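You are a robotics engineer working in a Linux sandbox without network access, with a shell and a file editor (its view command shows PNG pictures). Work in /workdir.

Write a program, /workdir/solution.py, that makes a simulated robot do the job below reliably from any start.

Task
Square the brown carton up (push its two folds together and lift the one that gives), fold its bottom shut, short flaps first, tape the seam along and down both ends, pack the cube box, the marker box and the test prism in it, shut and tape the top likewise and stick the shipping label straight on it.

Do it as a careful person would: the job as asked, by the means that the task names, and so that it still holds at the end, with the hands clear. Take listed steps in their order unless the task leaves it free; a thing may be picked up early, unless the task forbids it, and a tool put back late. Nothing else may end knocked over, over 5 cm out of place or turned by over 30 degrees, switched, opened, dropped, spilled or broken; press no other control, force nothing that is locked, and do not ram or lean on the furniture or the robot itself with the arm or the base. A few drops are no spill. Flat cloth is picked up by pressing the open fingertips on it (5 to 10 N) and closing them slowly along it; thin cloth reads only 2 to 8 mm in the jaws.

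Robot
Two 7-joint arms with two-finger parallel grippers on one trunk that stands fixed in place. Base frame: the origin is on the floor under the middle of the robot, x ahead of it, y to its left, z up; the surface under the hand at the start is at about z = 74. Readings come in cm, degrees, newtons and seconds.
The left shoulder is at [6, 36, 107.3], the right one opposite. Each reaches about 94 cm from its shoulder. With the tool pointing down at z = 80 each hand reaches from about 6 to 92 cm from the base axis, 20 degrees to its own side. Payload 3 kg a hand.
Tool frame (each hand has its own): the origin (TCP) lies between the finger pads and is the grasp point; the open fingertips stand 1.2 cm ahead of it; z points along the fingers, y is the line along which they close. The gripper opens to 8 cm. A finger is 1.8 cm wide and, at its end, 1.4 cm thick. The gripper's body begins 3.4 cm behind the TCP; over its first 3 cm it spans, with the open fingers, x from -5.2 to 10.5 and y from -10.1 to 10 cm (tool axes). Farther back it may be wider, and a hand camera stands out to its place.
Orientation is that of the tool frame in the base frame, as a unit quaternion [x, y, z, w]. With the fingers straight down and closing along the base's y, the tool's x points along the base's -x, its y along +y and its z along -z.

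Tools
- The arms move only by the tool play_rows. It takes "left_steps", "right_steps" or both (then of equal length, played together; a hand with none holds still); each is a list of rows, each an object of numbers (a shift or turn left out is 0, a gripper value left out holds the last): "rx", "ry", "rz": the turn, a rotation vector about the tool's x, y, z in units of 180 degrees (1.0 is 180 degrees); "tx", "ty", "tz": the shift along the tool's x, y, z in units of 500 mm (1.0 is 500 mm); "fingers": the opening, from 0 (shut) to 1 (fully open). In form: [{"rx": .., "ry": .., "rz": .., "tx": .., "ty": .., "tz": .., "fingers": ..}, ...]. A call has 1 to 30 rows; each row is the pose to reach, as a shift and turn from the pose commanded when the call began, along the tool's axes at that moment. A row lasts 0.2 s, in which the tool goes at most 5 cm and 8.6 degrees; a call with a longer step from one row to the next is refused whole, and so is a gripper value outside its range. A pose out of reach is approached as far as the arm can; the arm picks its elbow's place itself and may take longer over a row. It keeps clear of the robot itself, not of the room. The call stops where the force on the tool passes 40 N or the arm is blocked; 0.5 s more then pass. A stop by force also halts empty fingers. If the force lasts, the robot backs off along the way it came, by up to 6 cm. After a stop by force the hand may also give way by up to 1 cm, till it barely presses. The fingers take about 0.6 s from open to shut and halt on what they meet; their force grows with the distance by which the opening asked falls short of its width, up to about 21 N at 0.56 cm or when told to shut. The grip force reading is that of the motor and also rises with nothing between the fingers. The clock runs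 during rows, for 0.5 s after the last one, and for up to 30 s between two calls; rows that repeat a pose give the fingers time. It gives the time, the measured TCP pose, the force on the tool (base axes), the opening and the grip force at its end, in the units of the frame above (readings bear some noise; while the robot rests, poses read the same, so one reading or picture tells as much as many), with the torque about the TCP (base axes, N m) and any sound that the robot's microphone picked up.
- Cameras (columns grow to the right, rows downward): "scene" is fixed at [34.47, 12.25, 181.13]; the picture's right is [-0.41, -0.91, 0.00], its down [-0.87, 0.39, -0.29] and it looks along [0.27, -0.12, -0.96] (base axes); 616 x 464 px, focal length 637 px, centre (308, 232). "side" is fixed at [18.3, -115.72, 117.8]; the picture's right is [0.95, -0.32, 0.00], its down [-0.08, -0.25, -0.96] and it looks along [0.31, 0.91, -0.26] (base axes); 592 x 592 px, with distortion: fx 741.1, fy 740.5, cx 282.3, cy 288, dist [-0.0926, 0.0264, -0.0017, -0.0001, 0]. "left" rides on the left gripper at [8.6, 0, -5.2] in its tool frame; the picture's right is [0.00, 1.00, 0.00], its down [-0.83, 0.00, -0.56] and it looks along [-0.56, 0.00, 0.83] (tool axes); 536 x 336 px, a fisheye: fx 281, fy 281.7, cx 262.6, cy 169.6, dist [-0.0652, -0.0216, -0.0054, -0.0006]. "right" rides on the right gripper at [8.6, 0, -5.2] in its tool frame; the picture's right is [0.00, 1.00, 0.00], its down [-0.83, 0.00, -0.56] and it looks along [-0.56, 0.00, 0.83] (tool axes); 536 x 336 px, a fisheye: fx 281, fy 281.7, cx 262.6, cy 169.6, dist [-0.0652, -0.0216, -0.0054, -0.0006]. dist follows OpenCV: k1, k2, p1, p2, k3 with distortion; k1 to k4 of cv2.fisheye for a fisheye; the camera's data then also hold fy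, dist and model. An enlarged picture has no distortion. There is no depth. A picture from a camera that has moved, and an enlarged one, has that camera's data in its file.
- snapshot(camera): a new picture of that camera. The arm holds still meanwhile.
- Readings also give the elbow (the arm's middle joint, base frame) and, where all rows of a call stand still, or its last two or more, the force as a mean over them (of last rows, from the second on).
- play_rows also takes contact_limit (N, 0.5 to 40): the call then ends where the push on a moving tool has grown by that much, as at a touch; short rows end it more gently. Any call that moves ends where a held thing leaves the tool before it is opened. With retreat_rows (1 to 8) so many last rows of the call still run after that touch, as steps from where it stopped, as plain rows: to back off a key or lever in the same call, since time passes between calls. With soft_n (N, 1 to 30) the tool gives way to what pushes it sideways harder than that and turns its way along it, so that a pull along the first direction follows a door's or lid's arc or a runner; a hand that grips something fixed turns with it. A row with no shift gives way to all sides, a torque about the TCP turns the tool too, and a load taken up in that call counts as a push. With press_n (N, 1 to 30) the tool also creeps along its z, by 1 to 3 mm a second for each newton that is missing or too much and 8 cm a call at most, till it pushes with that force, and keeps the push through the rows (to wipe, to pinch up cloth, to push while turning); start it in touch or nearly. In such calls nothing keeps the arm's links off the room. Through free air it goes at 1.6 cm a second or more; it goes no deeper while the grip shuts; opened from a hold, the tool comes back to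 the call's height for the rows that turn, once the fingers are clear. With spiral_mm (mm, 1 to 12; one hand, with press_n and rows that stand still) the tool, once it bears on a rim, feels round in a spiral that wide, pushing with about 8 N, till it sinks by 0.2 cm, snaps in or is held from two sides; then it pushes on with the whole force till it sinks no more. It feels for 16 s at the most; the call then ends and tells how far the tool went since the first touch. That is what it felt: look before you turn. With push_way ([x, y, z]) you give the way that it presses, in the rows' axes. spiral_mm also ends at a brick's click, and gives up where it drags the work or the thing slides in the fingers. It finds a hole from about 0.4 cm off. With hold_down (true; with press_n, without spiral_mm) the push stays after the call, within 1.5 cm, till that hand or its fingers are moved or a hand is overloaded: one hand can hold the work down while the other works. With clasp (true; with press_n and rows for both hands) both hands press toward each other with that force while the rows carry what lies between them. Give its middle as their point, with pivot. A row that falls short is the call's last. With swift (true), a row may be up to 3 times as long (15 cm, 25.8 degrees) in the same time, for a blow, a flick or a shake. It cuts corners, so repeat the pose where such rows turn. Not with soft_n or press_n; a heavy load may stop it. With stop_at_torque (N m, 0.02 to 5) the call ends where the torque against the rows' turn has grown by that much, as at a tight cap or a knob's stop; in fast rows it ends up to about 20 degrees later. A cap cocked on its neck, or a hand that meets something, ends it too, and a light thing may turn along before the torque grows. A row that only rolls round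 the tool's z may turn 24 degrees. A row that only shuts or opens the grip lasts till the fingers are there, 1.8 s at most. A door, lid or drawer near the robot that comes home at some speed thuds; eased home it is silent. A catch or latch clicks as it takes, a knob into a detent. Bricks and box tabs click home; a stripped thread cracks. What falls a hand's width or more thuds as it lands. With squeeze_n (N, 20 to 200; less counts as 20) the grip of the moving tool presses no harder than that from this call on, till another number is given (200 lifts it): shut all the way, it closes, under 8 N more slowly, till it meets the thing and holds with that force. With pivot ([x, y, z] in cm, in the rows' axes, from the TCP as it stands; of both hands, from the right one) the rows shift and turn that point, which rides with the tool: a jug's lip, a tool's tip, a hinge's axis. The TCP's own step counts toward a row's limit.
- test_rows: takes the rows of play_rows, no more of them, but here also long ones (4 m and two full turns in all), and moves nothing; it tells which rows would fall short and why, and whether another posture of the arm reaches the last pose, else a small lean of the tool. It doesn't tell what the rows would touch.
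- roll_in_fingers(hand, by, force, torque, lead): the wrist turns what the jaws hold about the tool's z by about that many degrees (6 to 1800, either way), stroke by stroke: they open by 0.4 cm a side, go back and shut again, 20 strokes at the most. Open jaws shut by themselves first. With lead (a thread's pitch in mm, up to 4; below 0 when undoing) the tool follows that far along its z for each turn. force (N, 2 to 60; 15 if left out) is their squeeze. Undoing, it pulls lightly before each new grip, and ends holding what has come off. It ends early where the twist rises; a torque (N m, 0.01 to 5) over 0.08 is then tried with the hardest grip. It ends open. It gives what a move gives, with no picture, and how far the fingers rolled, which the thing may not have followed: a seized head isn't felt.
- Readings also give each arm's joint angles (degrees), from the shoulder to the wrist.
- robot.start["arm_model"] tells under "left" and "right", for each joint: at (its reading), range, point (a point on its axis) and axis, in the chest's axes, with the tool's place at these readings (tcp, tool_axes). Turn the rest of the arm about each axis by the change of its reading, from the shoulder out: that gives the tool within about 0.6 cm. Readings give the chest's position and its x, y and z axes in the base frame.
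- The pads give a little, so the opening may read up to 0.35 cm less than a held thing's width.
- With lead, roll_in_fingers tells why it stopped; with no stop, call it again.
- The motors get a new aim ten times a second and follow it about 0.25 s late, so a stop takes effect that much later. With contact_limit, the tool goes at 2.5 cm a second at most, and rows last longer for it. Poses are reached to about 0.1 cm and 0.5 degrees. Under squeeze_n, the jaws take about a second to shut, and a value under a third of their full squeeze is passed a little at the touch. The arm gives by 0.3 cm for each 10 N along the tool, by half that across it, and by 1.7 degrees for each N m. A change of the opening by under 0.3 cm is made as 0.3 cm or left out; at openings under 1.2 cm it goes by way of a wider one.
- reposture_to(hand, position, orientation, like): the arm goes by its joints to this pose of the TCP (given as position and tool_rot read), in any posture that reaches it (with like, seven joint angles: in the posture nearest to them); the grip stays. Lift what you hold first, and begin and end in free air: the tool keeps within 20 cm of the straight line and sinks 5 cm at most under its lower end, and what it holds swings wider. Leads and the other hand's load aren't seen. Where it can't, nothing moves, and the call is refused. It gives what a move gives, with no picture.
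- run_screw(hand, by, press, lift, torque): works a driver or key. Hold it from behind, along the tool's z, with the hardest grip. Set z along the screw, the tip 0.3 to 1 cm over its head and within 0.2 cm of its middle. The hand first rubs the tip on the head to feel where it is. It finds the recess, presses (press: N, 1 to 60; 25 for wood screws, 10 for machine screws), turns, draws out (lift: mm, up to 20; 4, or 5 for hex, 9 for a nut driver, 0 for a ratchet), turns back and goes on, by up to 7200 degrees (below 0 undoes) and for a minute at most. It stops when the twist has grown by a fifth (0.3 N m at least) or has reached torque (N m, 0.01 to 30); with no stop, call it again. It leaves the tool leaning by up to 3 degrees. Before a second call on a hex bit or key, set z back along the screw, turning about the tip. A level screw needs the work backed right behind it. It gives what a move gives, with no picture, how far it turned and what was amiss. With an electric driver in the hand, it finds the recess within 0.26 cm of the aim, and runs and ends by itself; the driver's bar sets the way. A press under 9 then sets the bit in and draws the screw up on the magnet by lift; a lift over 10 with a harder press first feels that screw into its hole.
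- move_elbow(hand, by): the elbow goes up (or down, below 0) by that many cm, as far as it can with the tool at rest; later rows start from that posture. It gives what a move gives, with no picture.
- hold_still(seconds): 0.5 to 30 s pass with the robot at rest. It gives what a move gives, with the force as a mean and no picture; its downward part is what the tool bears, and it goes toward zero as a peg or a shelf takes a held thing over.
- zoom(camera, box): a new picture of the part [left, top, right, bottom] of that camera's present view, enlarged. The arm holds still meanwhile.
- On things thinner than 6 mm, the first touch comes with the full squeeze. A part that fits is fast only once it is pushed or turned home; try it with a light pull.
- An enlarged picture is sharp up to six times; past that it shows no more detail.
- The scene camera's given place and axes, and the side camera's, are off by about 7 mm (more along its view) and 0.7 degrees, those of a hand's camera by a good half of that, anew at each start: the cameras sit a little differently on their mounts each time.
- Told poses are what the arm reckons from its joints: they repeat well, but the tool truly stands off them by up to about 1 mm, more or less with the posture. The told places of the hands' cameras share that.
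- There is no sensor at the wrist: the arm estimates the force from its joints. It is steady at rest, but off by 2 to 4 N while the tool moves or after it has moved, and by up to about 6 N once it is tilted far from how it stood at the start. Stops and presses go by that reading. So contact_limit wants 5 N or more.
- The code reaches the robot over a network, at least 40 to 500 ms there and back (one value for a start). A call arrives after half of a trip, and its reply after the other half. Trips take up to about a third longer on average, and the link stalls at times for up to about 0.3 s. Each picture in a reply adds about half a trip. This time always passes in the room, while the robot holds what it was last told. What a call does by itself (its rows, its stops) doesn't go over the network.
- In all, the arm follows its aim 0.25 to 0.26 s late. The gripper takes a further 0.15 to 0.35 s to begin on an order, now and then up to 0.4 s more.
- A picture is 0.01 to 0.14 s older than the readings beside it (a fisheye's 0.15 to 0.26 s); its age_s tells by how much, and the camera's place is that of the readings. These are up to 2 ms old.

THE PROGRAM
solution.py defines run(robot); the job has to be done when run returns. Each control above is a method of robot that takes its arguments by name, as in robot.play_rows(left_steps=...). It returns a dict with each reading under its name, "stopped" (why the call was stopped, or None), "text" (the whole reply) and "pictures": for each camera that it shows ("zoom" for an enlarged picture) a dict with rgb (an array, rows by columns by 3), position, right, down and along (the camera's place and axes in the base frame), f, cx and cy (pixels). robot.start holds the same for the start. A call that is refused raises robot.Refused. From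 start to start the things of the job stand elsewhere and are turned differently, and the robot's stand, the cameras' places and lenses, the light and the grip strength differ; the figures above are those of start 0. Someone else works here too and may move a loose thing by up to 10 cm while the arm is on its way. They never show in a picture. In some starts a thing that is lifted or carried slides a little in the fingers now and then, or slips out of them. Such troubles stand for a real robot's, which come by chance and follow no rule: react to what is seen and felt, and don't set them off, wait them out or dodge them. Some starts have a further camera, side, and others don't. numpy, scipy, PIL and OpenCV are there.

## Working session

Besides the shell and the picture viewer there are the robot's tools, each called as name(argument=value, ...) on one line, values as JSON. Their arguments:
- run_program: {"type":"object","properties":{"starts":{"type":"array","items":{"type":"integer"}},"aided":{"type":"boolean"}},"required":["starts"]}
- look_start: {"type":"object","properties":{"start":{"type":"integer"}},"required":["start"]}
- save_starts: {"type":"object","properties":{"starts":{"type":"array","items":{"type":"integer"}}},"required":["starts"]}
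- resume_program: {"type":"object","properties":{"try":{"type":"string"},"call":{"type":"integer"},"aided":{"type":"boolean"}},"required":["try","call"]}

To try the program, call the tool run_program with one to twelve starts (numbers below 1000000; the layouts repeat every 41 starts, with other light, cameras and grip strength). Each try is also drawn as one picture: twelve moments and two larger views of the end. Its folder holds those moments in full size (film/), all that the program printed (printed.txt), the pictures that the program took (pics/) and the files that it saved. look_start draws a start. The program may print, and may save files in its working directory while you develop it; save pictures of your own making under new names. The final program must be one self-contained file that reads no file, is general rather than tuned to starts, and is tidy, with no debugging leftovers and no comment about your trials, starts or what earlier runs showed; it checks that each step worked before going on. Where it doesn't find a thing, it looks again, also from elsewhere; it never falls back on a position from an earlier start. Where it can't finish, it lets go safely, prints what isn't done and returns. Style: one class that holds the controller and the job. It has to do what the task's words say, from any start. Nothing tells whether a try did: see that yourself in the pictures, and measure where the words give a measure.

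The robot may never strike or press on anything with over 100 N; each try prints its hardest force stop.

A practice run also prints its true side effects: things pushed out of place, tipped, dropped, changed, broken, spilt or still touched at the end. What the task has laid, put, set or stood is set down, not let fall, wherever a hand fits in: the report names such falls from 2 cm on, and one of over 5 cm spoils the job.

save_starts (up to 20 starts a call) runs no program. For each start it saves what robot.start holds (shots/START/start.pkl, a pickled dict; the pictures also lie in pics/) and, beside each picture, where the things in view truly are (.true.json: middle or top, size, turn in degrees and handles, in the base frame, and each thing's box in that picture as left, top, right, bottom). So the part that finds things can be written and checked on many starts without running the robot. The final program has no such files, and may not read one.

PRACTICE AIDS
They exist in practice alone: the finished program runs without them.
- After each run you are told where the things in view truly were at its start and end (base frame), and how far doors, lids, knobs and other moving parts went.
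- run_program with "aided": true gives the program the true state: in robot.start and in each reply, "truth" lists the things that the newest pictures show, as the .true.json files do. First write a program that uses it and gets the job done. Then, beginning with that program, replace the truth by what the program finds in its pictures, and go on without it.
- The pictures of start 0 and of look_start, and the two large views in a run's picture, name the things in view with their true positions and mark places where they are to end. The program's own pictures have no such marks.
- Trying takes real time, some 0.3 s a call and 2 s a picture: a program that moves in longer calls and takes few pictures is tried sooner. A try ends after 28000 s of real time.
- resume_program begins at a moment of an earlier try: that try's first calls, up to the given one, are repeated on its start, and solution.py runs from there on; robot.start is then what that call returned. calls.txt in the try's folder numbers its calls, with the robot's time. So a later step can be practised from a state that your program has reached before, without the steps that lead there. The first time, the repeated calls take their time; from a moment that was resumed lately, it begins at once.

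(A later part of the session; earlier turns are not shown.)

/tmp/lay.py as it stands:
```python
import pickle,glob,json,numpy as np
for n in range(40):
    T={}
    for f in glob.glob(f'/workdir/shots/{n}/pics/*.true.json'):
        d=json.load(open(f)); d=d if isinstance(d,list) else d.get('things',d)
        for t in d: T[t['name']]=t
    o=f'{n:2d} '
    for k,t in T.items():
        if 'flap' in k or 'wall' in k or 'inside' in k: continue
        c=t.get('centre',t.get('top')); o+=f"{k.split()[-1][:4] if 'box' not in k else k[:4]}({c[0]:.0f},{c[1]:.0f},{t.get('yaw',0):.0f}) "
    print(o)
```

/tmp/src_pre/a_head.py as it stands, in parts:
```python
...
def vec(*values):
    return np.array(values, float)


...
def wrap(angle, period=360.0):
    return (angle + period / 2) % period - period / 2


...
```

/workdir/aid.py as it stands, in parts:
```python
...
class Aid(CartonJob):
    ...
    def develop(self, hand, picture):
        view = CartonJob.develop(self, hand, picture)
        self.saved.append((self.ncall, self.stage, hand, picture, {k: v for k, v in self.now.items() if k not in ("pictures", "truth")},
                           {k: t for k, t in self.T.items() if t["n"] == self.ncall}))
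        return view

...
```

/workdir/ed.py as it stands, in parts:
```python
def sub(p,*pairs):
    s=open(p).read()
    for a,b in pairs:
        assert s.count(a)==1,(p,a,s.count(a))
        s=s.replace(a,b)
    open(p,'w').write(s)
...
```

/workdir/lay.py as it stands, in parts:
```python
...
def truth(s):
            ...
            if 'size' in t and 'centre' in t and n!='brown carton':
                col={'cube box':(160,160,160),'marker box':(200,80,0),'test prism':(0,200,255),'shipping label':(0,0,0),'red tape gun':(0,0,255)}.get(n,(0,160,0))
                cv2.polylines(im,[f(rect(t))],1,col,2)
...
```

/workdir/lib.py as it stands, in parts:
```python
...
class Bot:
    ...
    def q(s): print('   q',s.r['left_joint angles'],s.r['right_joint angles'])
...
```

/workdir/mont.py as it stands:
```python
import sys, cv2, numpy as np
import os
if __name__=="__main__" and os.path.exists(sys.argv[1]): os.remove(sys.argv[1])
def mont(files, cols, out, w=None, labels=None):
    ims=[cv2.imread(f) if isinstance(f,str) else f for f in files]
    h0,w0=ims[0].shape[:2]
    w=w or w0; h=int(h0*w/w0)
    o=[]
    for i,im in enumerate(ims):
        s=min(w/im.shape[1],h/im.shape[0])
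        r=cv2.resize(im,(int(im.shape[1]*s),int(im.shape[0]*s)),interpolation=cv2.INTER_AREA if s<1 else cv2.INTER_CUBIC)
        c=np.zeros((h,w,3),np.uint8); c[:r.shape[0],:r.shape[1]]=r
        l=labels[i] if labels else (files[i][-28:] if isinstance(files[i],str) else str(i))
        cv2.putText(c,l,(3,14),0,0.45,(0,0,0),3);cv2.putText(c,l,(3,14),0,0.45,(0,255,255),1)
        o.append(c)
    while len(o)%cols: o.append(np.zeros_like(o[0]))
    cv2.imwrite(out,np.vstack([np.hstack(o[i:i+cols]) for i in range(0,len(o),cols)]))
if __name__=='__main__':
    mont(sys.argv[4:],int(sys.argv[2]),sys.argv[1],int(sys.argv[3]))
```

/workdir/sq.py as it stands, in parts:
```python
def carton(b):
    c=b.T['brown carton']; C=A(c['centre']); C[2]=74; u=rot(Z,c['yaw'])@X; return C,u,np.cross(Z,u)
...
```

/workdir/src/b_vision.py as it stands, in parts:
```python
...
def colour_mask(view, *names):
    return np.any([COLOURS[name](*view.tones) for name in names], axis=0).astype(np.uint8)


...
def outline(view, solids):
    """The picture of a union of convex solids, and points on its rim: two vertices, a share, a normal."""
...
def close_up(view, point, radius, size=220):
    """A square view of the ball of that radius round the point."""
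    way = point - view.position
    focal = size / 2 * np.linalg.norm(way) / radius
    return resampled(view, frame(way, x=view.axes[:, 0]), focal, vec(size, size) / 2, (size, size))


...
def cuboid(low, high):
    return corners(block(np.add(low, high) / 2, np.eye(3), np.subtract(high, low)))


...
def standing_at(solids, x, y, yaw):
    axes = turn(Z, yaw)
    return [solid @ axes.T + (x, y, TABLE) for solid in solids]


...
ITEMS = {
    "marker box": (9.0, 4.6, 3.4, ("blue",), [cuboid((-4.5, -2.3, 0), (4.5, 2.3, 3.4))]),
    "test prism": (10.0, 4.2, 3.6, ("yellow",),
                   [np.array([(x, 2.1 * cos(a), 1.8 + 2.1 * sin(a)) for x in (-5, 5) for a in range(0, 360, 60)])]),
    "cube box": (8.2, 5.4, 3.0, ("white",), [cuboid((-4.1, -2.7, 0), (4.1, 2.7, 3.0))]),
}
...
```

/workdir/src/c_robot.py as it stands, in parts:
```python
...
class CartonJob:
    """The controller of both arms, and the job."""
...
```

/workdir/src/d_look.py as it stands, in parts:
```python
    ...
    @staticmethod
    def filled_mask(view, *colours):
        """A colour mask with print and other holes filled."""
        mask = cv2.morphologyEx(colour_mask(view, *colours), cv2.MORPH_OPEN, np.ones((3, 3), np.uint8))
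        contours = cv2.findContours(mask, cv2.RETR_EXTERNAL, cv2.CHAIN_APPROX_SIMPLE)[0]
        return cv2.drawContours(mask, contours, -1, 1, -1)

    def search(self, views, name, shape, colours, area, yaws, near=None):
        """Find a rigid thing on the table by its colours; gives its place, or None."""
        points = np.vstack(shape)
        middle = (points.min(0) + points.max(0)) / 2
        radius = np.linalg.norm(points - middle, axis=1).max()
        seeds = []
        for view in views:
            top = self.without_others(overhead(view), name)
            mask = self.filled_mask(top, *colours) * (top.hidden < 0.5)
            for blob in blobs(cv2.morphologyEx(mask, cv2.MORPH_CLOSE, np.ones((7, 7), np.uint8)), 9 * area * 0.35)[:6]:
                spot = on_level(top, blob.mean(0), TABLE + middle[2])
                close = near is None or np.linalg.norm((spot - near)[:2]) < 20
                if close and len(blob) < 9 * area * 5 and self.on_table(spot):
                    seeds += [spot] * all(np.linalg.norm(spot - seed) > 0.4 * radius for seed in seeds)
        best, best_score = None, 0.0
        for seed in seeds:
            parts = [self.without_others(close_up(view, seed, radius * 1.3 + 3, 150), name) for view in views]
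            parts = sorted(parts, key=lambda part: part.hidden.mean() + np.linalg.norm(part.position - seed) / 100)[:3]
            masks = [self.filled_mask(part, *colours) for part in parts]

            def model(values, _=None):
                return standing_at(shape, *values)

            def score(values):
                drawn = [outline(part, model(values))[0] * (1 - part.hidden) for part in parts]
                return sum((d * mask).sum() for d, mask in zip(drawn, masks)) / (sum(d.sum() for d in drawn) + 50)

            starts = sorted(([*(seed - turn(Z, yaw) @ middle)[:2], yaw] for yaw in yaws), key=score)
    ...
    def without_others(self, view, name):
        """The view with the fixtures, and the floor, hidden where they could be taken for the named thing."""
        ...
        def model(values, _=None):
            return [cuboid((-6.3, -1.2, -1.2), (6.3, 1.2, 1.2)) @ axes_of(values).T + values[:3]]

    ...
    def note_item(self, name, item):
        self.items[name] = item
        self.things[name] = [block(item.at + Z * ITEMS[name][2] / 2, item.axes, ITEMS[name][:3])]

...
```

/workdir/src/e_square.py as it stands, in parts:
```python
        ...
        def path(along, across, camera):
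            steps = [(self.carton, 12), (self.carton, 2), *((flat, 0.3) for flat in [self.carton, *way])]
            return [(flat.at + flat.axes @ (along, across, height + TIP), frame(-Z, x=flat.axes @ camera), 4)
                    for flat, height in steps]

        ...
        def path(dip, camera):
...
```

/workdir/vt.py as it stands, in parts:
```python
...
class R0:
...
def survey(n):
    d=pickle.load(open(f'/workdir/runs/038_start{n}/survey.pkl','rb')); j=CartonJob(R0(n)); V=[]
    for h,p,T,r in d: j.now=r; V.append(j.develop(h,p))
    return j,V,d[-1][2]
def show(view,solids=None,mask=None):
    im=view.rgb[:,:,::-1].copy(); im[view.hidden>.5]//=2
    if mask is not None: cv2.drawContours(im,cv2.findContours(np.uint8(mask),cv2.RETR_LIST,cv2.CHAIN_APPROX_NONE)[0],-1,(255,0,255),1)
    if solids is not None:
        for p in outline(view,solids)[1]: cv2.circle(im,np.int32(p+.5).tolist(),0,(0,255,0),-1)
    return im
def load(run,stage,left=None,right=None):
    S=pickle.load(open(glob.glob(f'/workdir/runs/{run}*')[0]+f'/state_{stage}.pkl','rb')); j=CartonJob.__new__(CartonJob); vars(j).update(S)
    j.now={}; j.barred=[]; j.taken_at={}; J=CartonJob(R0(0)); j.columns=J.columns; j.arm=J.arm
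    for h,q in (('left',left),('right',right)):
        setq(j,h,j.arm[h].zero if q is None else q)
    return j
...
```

View /workdir/v/a.png

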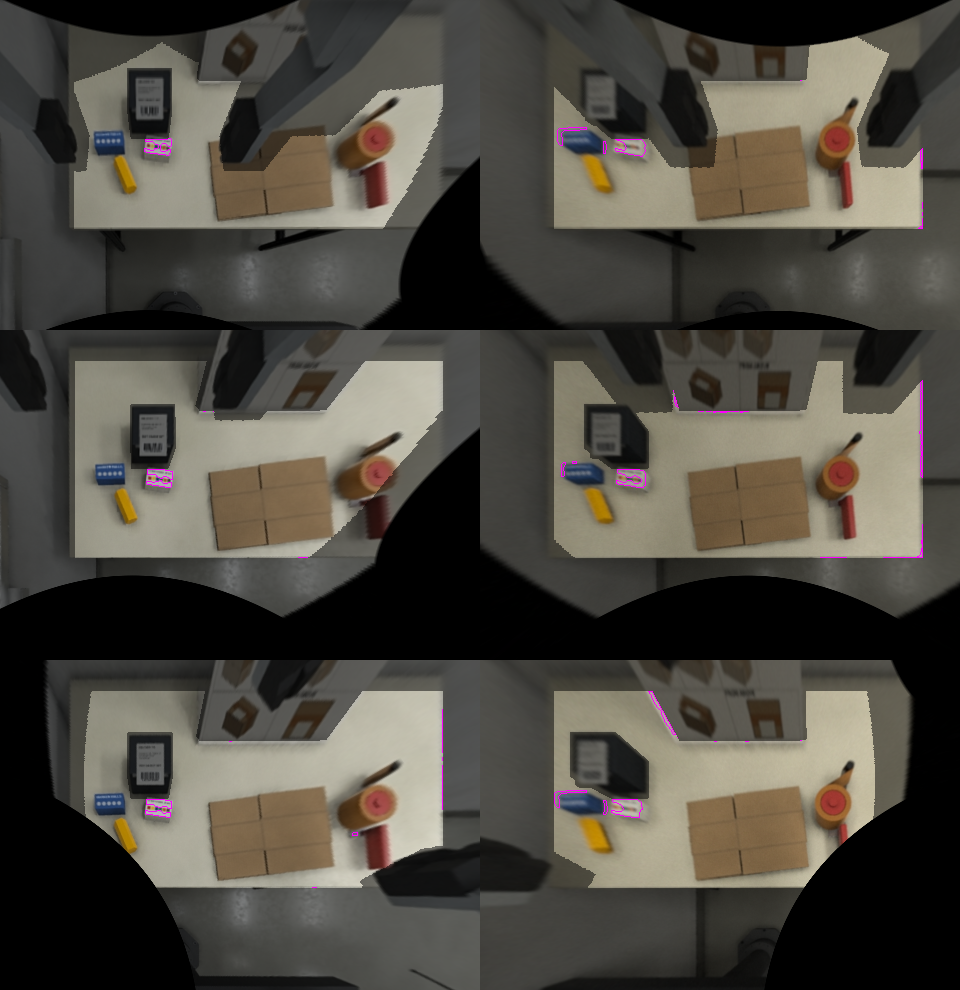

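```bash
cd /workdir; cat su.py | cut -c1-220; cat ed.py; ls runs/*/views.pkl | wc -l; ls -d runs/07[4-9]* runs/08* | tr '\n' ' '; cat lay.py | head -20
```

```text
def standup(C,u,goal,tau=25):
    """tool poses that stand the lying tube up, gripped by its upper flap; goal = middle of the standing tube"""
    v=np.cross(Z,u); K=np.column_stack([u,v,Z]); g=A([0,-11.3,8.2]); mid=C+Z*8.35
    Rg=frame(Y*cd(tau)-Z*sd(tau),x=X); R1=frame(Y,x=X); K1=rot(Z,-180)@rot(X,-90)
    corners=A([[i*11.4,j*13.1,k*8.35] for i in(-1,1) for j in(-1,1) for k in(-1,1)])
    out=[(mid+K@(g-Rg[:,2]*8),K@Rg),(mid+K@g,K@Rg)]; yaw0=np.degrees(np.arctan2(u[1],u[0])); carry=[]
    for f in np.linspace(0,1,13)[1:]:
        Kf=rot(Z,yaw0+(-180-yaw0)*f)@rot(X,-90*min(1,f*1.2)); c=mid+(A([*goal,0])-mid)*f; c[2]=74-(corners@Kf.T)[:,2].min()+2.5*min(1,f*4)
        carry.append((c+Kf@g,Kf@(rot(X,-tau*max(0,1-f*3))@R1)))
    return out,carry
def sub(p,*pairs):
    s=open(p).read()
    for a,b in pairs:
        assert s.count(a)==1,(p,a,s.count(a))
        s=s.replace(a,b)
    open(p,'w').write(s)
def between(p,a,b,new):
    s=open(p).read(); i=s.index(a); k=s.index(b,i+1) if b else len(s)
    open(p,'w').write(s[:i]+new+s[k:])
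73
runs/074_start34 runs/075_start34 runs/076_start34 runs/077_start1 runs/077_start11 runs/077_start13 runs/077_start24 runs/077_start32 runs/077_start39 runs/077_start5 runs/077_start6 runs/078_start39 runs/079_start39 runs/080_start10 runs/080_start14 runs/080_start15 runs/080_start17 runs/080_start18 runs/080_start19 runs/080_start3 runs/080_start42 runs/080_start46 runs/080_start7 runs/080_start73 runs/080_start9 import json,glob,numpy as np
from lib import *
def truth(s):
    T={}
    for f in sorted(glob.glob(f'shots/{s}/pics/*.true.json')):
        d=json.load(open(f))
        for t in (d if isinstance(d,list) else d['things']): T[t['name'].replace('brown carton ','')]=t
    if 'brown carton' not in T:
        w=T.get('right wall') or T.get('back wall') or T.get('left wall'); v=-A(w['axis']); u=np.cross(v,Z)
        off={'right':11,'back':27,'left':5}[w['name'].split()[2]]
        T['brown carton']=dict(centre=list(A(w['pivot'])-u*off),yaw=float(np.degrees(np.arctan2(u[1],u[0]))))
    return T
def rect(t):
    c=A(t['centre'][:2]); a,b=t['size'][:2]; R=rot(Z,t['yaw'])[:2,:2]
    return A([c+R@A([i*a/2,j*b/2]) for i,j in((1,1),(-1,1),(-1,-1),(1,-1))])
if __name__=='__main__':
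    import cv2
    ims=[]
    for s in range(40):
        T=truth(s); im=np.full((270,390,3),255,np.uint8); f=lambda P:np.int32([[195-p[1]*2.8,270-(p[0]-22)*2.8] for p in P])
```

```bash
cd /workdir; cat > sv.py <<'E'
"""offline survey regression: python sv.py part nparts ; caches views+state before the item search"""
from vt import *
import sys,os,re
from lay import truth
def sets():
    out=[]
    for f in sorted(glob.glob('runs/*/views.pkl')):
        d=os.path.dirname(f)
        if os.path.exists(d+'/state_survey.pkl') and int(d[5:8])>=60: out.append(d)
    return out+sorted(glob.glob('runs/038_start*'))
class Off(CartonJob):
    def move(s,**k): pass
    def go_to_lookouts(s): pass
    def wait(s,t): pass
    def picture(s,h,*a):
        hh,p,now=s.q.pop(0); assert hh==h; s.now=now; return s.develop(h,p)
    def find_item(s,views,name): s.V=views; return None
def cached(d):
    f='/tmp/sv_'+d[5:]+'.pkl'; n=int(re.search(r'start(\d+)',d)[1])
    if os.path.exists(f): S=pickle.load(open(f,'rb')); j=CartonJob.__new__(CartonJob); vars(j).update(S); return j,n
    if '038' in d: q=[(h,p,r) for h,p,T,r in pickle.load(open(d+'/survey.pkl','rb'))]
    else: q=[(h,p,now) for _,st,h,p,now,*T in pickle.load(open(d+'/views.pkl','rb')) if st=='survey']
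    j=Off(R0(n)); 
    if '038' not in d:
        S=pickle.load(open(d+'/state_survey.pkl','rb')); j.camera=S['camera']
        for c in j.camera.values(): c.error=np.zeros(6); c.table=None
    j.q=q; j.survey(); S={k:v for k,v in vars(j).items() if k not in('robot','q','now')}; pickle.dump(S,open(f,'wb')); return cached(d)
if __name__=='__main__':
    for d in sets()[int(sys.argv[1])::int(sys.argv[2])]:
        try: j,n=cached(d)
        except Exception as e: print(d,'ERR',repr(e)[:80]); continue
        T=truth(n%41); o=''
        for name in ITEMS:
            f=j.find_item(j.V,name); t=T.get(name)
            if f: j.note_item(name,f)
            o+=' | '+('NONE' if f is None else '?' if t is None else '%.1f %.0f s%.2f'%(np.linalg.norm(f.at[:2]-t['centre'][:2]),wrap(f.yaw-t['yaw']-90*(name=='test prism'),180),f.score))
        print(d[5:],o,flush=True)
E
export OMP_NUM_THREADS=1; df -h /tmp | tail -1; time (python sv.py 0 2 > /tmp/a0.txt & python sv.py 1 2 > /tmp/a1.txt; wait); sort /tmp/a0.txt /tmp/a1.txt > /tmp/before.txt; cat /tmp/before.txt | awk '{print}' | cut -c1-80
```

```text
/dev/vda        252G  5.5G   76G   7% /
066_start16  | 0.1 -3 s0.84 | 0.2 1 s0.84 | 0.5 -1 s0.31
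066_start2  | 0.1 -0 s0.89 | 0.1 0 s0.82 | 0.4 1 s0.38
066_start4  | 0.1 -1 s0.91 | 0.1 0 s0.87 | 0.2 0 s0.52
066_start8  | 0.1 -1 s0.91 | 0.2 -1 s0.86 | 0.1 -0 s0.63
071_start12  | 0.1 -1 s0.90 | 0.2 1 s0.88 | NONE
071_start2  | 0.1 -0 s0.89 | 0.1 0 s0.82 | 0.4 1 s0.32
071_start22  | 0.2 -1 s0.86 | 0.1 0 s0.91 | 23.2 47 s0.41
071_start30  | 0.1 -1 s0.94 | 0.1 -1 s0.86 | 0.2 -1 s0.77
073_start2  | 0.1 -0 s0.89 | 0.1 0 s0.80 | 0.4 1 s0.34
073_start34  | 0.1 -1 s0.94 | 0.3 2 s0.81 | 0.1 0 s0.72
073_start35  | 0.1 -1 s0.82 | 0.2 -1 s0.81 | 2.2 2 s0.31
073_start8  | 0.0 -1 s0.90 | 0.2 -1 s0.86 | 0.1 -0 s0.59
075_start34  | 0.2 -0 s0.56 | 0.4 2 s0.33 | 0.1 0 s0.62
077_start1  | 0.4 -0 s0.90 | 0.4 0 s0.89 | 0.4 -1 s0.67
077_start11  | 0.2 1 s0.86 | 0.2 0 s0.89 | 0.3 -1 s0.67
077_start13  | 0.1 -0 s0.94 | 0.1 -0 s0.86 | 0.0 -0 s0.85
077_start24  | 0.1 0 s0.93 | 0.2 1 s0.86 | 0.2 -1 s0.60
077_start32  | 0.1 1 s0.90 | 0.2 0 s0.90 | 1.8 -1 s0.58
077_start39  | 0.0 0 s0.93 | 0.3 1 s0.87 | 0.1 -0 s0.81
077_start5  | 0.1 -1 s0.86 | 0.0 -1 s0.88 | 0.1 -0 s0.55
077_start6  | 0.2 -0 s0.90 | 0.0 -0 s0.85 | 0.3 -1 s0.60
080_start10  | 0.2 -1 s0.92 | 0.2 1 s0.86 | 0.0 0 s0.63
080_start14  | 0.2 -0 s0.91 | 0.2 -0 s0.88 | 1.0 1 s0.30
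080_start15  | 0.0 -0 s0.93 | 0.1 0 s0.91 | 0.4 -0 s0.46
080_start17  | 0.2 -0 s0.90 | 0.1 0 s0.75 | 0.2 0 s0.63
080_start18  | 0.1 -1 s0.90 | 0.1 -0 s0.88 | 0.5 1 s0.42
080_start19  | 0.1 1 s0.87 | 0.4 0 s0.85 | 0.1 -0 s0.87
080_start3  | 0.1 -1 s0.90 | 0.2 0 s0.78 | 0.1 -1 s0.62
080_start42  | 0.2 -1 s0.81 | 0.0 1 s0.79 | 0.3 -0 s0.54
080_start46  | 0.1 -1 s0.85 | 0.1 -1 s0.86 | 0.5 -1 s0.43
080_start7  | 0.0 1 s0.88 | 0.3 1 s0.83 | 0.5 0 s0.52
080_start73  | 0.2 1 s0.87 | 0.4 1 s0.84 | 32.2 -6 s0.58
080_start9  | 0.2 -2 s0.88 | 0.3 0 s0.88 | 0.5 0 s0.50
runs/038_start1 ERR AssertionError()
runs/038_start11 ERR AssertionError()
runs/038_start23 ERR AssertionError()
runs/038_start26 ERR AssertionError()
runs/038_start30 ERR AssertionError()
runs/038_start34 ERR AssertionError()
runs/038_start39 ERR AssertionError()
runs/038_start7 ERR AssertionError()
real	0m47.821s
user	1m27.549s
sys	0m3.855s
```

```bash
cd /workdir; cat > x3.py <<'E'
from sv import *
rows=[]
for d in 'runs/066_start16 runs/071_start12 runs/071_start22 runs/073_start35 runs/077_start32 runs/080_start14 runs/080_start73 runs/080_start18'.split():
    j,n=cached(d); t=truth(n%41)['cube box']; seed=vec(*t['centre']); name='cube box'
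    parts=[j.without_others(close_up(v,seed,9.7,150),name) for v in j.V]
    parts=sorted(parts,key=lambda part: part.hidden.mean()+np.linalg.norm(part.position-seed)/100)[:3]
    row=[p.rgb[:,:,::-1] for p in parts]
    for p in parts:
        m=j.item_mask(p,name) if hasattr(j,'item_mask') else j.filled_mask(p,'white')
        row.append(show(p,standing_at(ITEMS[name][4],*seed[:2],t['yaw']),m))
    rows.append(np.hstack(row))
cv2.imwrite('v/a.png',np.vstack(rows))
E
OMP_NUM_THREADS=1 python x3.py
```

```text
(no output)
```

View /workdir/v/a.png

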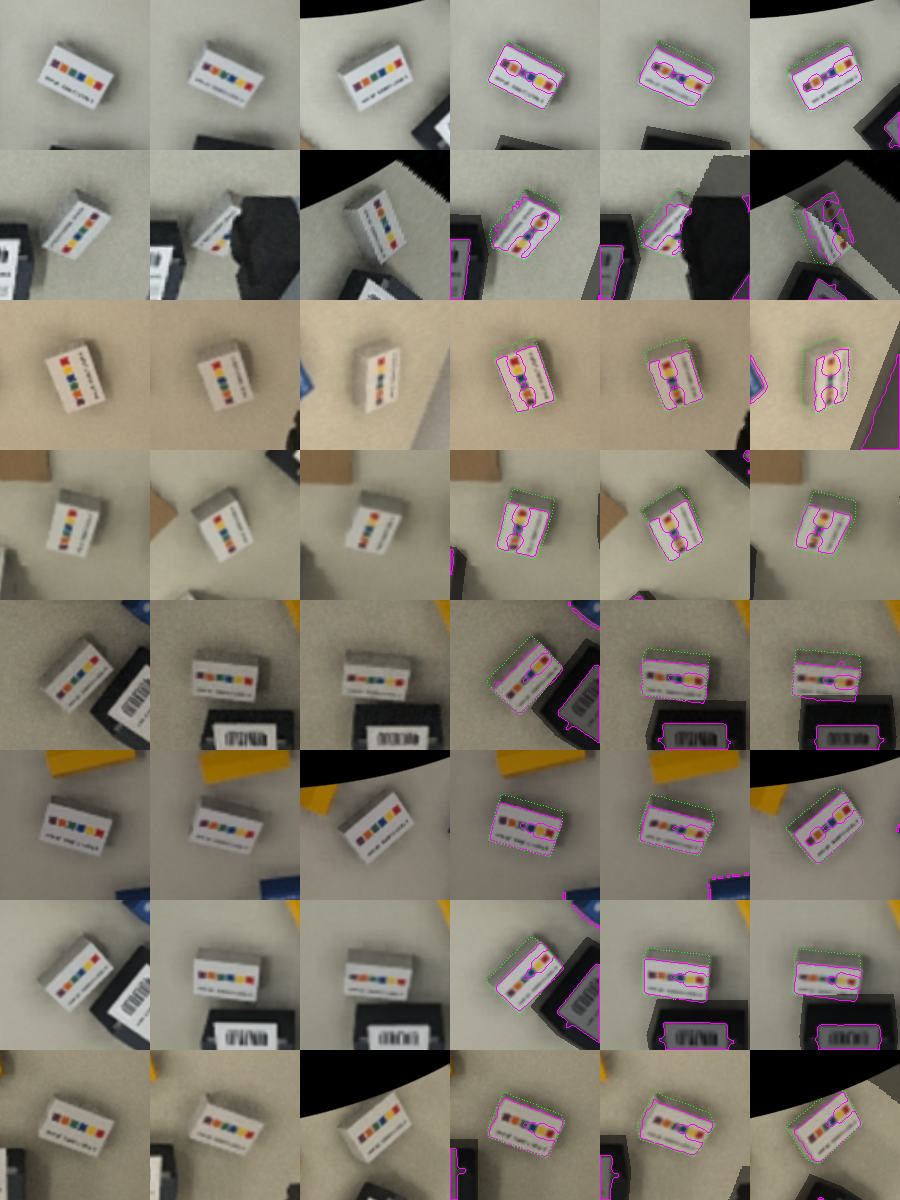

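```bash
cd /workdir; cp -r src old/src_080b; cat > x4.py <<'E'
"""hover pictures regression"""
from sv import *
def hovers():
    out=[]
    for d in sorted(glob.glob('runs/07[1-9]*')+glob.glob('runs/08*')):
        if not(os.path.exists(d+'/views.pkl') and os.path.exists(d+'/state_turn.pkl')): continue
        j=load(d[5:]+'','turn') if len(glob.glob(d+'*'))==1 else None
        if j is None:
            S=pickle.load(open(d+'/state_turn.pkl','rb')); j=load(d[5:],'turn'); vars(j).update({k:v for k,v in S.items() if k not in('arm','columns')})
        for n,st,h,p,now,T,*_ in pickle.load(open(d+'/views.pkl','rb')):
            if st=='pack' and h=='left' and p.get('model')=='fisheye' and 'cube box' in T:
                t=T['cube box']
                if np.linalg.norm(vec(*now['left_position'])-t['centre'])<18 and t['centre'][2]<76 and np.linalg.norm(j.carton.at[:2]-t['centre'][:2])>12 and now['left_grip_width']>-1:
                    j.now=now; j.camera[h].rgb=p['rgb']; out.append((d,n,{k:v for k,v in vars(j).items() if k!='now'},j.develop(h,p),t))
    return out
f='/tmp/hov.pkl'
if not os.path.exists(f): pickle.dump(hovers(),open(f,'wb'))
for d,n,S,v,t in pickle.load(open(f,'rb')):
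    j=CartonJob.__new__(CartonJob); vars(j).update(S); g=j.find_item([v],'cube box')
    print(d[5:],n,'NONE' if g is None else '%s %.0f s%.2f'%(((g.at-t['centre'])@g.axes)[:2],wrap(g.yaw-t['yaw'],180),g.score))
E
export OMP_NUM_THREADS=1; python x4.py > /tmp/h0.txt
python - <<'E'
from ed import *
sub('src/b_vision.py',('("white",), [cuboid((-4.1, -2.7, 0), (4.1, 2.7, 3.0))]),','("white",), [cuboid((-4.1, -2.7, 2.8), (4.1, 2.7, 3.0))]),'))
sub('src/d_look.py',
('''    def filled_mask(view, *colours):
        """A colour mask with print and other holes filled."""
        mask = cv2.morphologyEx(colour_mask(view, *colours), cv2.MORPH_OPEN, np.ones((3, 3), np.uint8))
''','''    def filled_mask(view, colours, gap):
        """A colour mask with print, other holes and gaps of that many pixels filled."""
        mask = cv2.morphologyEx(colour_mask(view, *colours), cv2.MORPH_OPEN, np.ones((3, 3), np.uint8))
        mask = cv2.morphologyEx(mask, cv2.MORPH_CLOSE, cv2.getStructuringElement(cv2.MORPH_ELLIPSE, (gap | 1,) * 2))
'''),
('self.filled_mask(top, *colours)','self.filled_mask(top, colours, 1)'),
('masks = [self.filled_mask(part, *colours) for part in parts]','masks = [self.filled_mask(part, colours, int(55 / radius)) for part in parts]'),
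('''                drawn = [outline(part, model(values))[0] * (1 - part.hidden) for part in parts]
                return sum((d * mask).sum() for d, mask in zip(drawn, masks)) / (sum(d.sum() for d in drawn) + 50)
''','''                drawn, shown = np.array([(outline(part, model(values))[0], 1 - part.hidden) for part in parts]).swapaxes(0, 1)
                return (drawn * shown * masks).sum() / ((drawn * (0.75 * shown + 0.25)).sum() + 50)
'''))
E
python x4.py > /tmp/h1.txt; paste /tmp/h0.txt <(cut -d' ' -f3- /tmp/h1.txt); rm /tmp/sv_*; sed -i "s/return out+sorted(glob.glob('runs\/038_start\*'))/return out/" sv.py; (python sv.py 0 2 > /tmp/a0.txt & python sv.py 1 2 > /tmp/a1.txt; wait); sort /tmp/a0.txt /tmp/a1.txt
```

```text
071_start12 252 [0.34 0.29] 0 s0.90	[-0.1   0.28] 0 s0.95
071_start12 260 [0.1  0.34] -0 s0.91	[-0.09  0.33] 0 s0.95
071_start22 305 [ 9.31 19.34] 68 s0.94	[0.02 0.11] -1 s0.94
071_start30 240 [0.26 0.07] -0 s0.98	[0.01 0.08] 0 s0.97
071_start30 252 [-0.42 -0.09] -0 s0.95	[-0.24 -0.11] -0 s0.98
073_start2 286 [0.39 0.01] 0 s0.75	[-0.03 -0.01] 0 s0.90
073_start35 243 [1.02 0.08] -0 s0.78	[0.33 0.07] -0 s0.89
073_start35 246 [0.44 0.08] 0 s0.93	[0.29 0.08] 0 s0.94
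073_start35 254 [ 0.58 -0.  ] -1 s0.70	[0.29 0.  ] -0 s0.95
073_start8 324 [0.01 0.18] -0 s0.94	[-0.18  0.19] 0 s0.97
073_start8 335 [0.02 0.15] 0 s0.95	[-0.17  0.16] 0 s0.97
073_start8 347 [0.02 0.17] 0 s0.96	[-0.11  0.18] 0 s0.97
077_start11 248 [-0.    0.26] -0 s0.94	[-0.24  0.27] -0 s0.97
077_start13 227 [-0.22 -0.15] 0 s0.96	[-0.   -0.15] 0 s0.98
077_start24 252 [-0.13 -0.16] 0 s0.79	[ 0.13 -0.16] 1 s0.97
077_start32 266 [-0.1  -0.16] 0 s0.93	[ 0.11 -0.16] -0 s0.95
077_start32 269 [-0.05 -0.17] -0 s0.94	[ 0.09 -0.17] -0 s0.96
077_start39 261 [ 0.13 -0.13] 0 s0.95	[-0.28  0.12] 0 s0.97
077_start39 274 [-0.09  0.2 ] 0 s0.94	[-0.27  0.2 ] 0 s0.97
077_start5 279 [-0.    0.11] -0 s0.96	[-0.24  0.1 ] 0 s0.97
077_start5 289 [-0.24  0.14] -0 s0.95	[-0.44  0.16] 0 s0.97
077_start5 292 [-0.22  0.1 ] -1 s0.94	[-0.41  0.11] -1 s0.97
077_start5 298 [-0.25  0.11] -1 s0.95	[-0.38  0.12] -1 s0.97
077_start5 304 [-0.25  0.1 ] -0 s0.95	[-0.39  0.12] -0 s0.97
077_start6 263 [-0.1   0.16] 0 s0.96	[-0.24  0.16] -0 s0.98
080_start10 238 [-0.39 -0.09] -0 s0.79	[-0.08 -0.08] -0 s0.96
080_start14 261 [-0.46 -0.27] 0 s0.98	[-0.1  -0.26] 0 s0.97
080_start15 220 [0.1  0.14] -0 s0.77	[-0.11  0.14] 0 s0.97
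080_start15 228 [-0.23 -0.2 ] -0 s0.92	[ 0.01 -0.2 ] -0 s0.97
080_start17 263 [0.22 0.16] 0 s0.97	[-0.06  0.15] 0 s0.95
080_start18 243 [0.05 0.11] -0 s0.95	[-0.11  0.09] -0 s0.97
080_start19 239 [-0.08 -0.22] -0 s0.95	[-0.07  0.22] 0 s0.97
080_start3 246 [0.05 0.34] -0 s0.97	[-0.18  0.36] -0 s0.97
080_start42 262 [-0.18 -0.37] 0 s0.73	[ 0.15 -0.37] -0 s0.80
080_start42 274 [ 0.38 -0.04] -0 s0.85	[ 0.08 -0.03] -0 s0.93
080_start46 263 [0.08 0.1 ] -0 s0.94	[-0.13  0.1 ] -0 s0.97
080_start46 273 [-0.08  0.14] -0 s0.96	[-0.19  0.14] -1 s0.96
080_start7 279 [ 0.01 -0.19] 0 s0.92	[ 0.13 -0.19] 1 s0.93
080_start7 290 [-0.25  0.3 ] -0 s0.69	[-0.17  0.33] -0 s0.80
080_start7 293 NONE	NONE
080_start7 303 [-0.05 -0.26] -0 s0.68	[ 0.25 -0.24] -0 s0.83
080_start7 314 [ 0.09 -0.16] 0 s0.71	[ 0.13 -0.16] 0 s0.93
080_start7 317 [-0.15 -0.23] -0 s0.76	[ 0.18 -0.23] -0 s0.84
080_start7 329 [-0.08  0.3 ] -0 s0.88	[-0.25  0.3 ] 0 s0.93
080_start9 255 [-0.31 -0.21] -0 s0.91	[-0.09 -0.21] -0 s0.95
066_start16  | 0.1 -3 s0.84 | 0.2 1 s0.83 | 0.2 -1 s0.80
066_start2  | 0.1 -0 s0.89 | 0.1 0 s0.82 | 0.3 -2 s0.42
066_start4  | 0.1 -1 s0.90 | 0.1 0 s0.87 | 0.3 -0 s0.74
066_start8  | 0.1 -1 s0.91 | 0.1 -1 s0.86 | 0.2 0 s0.94
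071_start12  | 0.1 -1 s0.91 | 0.2 1 s0.88 | 1.0 -12 s0.36
071_start2  | 0.1 -0 s0.89 | 0.1 0 s0.81 | 0.3 -2 s0.42
071_start22  | 0.2 -1 s0.87 | 0.1 0 s0.91 | 0.0 -1 s0.73
071_start30  | 0.1 -1 s0.94 | 0.1 -1 s0.86 | 0.1 -1 s0.78
073_start2  | 0.1 -0 s0.89 | 0.1 0 s0.80 | 0.4 -2 s0.41
073_start34  | 0.1 -1 s0.92 | 0.3 2 s0.79 | 0.2 0 s0.82
073_start35  | 0.1 -2 s0.82 | 0.2 -1 s0.81 | 0.4 -0 s0.66
073_start8  | 0.0 -1 s0.90 | 0.2 -1 s0.87 | 0.2 0 s0.94
075_start34  | 0.2 -0 s0.56 | 0.4 3 s0.35 | 0.2 1 s0.54
077_start1  | 0.4 -0 s0.91 | 0.4 0 s0.89 | 0.1 -0 s0.82
077_start11  | 0.2 1 s0.87 | 0.2 -0 s0.89 | 0.1 -1 s0.84
077_start13  | 0.1 -0 s0.94 | 0.1 -0 s0.86 | 0.1 0 s0.72
077_start24  | 0.1 0 s0.93 | 0.2 1 s0.86 | 0.2 1 s0.61
077_start32  | 0.1 1 s0.90 | 0.2 0 s0.90 | 0.1 1 s0.91
077_start39  | 0.0 0 s0.93 | 0.3 1 s0.78 | 0.3 1 s0.77
077_start5  | 0.1 -2 s0.87 | 0.0 -1 s0.88 | 0.1 -0 s0.88
077_start6  | 0.2 -0 s0.91 | 0.0 -0 s0.85 | 0.1 -0 s0.89
080_start10  | 0.2 -1 s0.92 | 0.2 1 s0.85 | 0.1 -0 s0.86
080_start14  | 0.2 -0 s0.91 | 0.2 -0 s0.88 | 0.1 -0 s0.81
080_start15  | 0.0 -0 s0.93 | 0.1 0 s0.91 | 0.2 -0 s0.78
080_start17  | 0.2 -0 s0.90 | 0.1 -0 s0.76 | 0.0 -0 s0.98
080_start18  | 0.1 -1 s0.90 | 0.1 -0 s0.88 | 0.3 -0 s0.82
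080_start19  | 0.1 1 s0.88 | 0.4 0 s0.84 | 0.1 -0 s0.88
080_start3  | 0.1 -1 s0.90 | 0.2 -0 s0.78 | 0.3 -2 s0.73
080_start42  | 0.2 -1 s0.80 | 0.0 1 s0.79 | 0.0 -0 s0.81
080_start46  | 0.1 -2 s0.85 | 0.1 -1 s0.86 | 0.1 -1 s0.88
080_start7  | 0.0 1 s0.90 | 0.2 1 s0.83 | 0.2 -0 s0.80
080_start73  | 0.2 1 s0.87 | 0.4 1 s0.85 | 0.3 -3 s0.76
080_start9  | 0.3 -2 s0.89 | 0.4 0 s0.87 | 0.2 -0 s0.87
```

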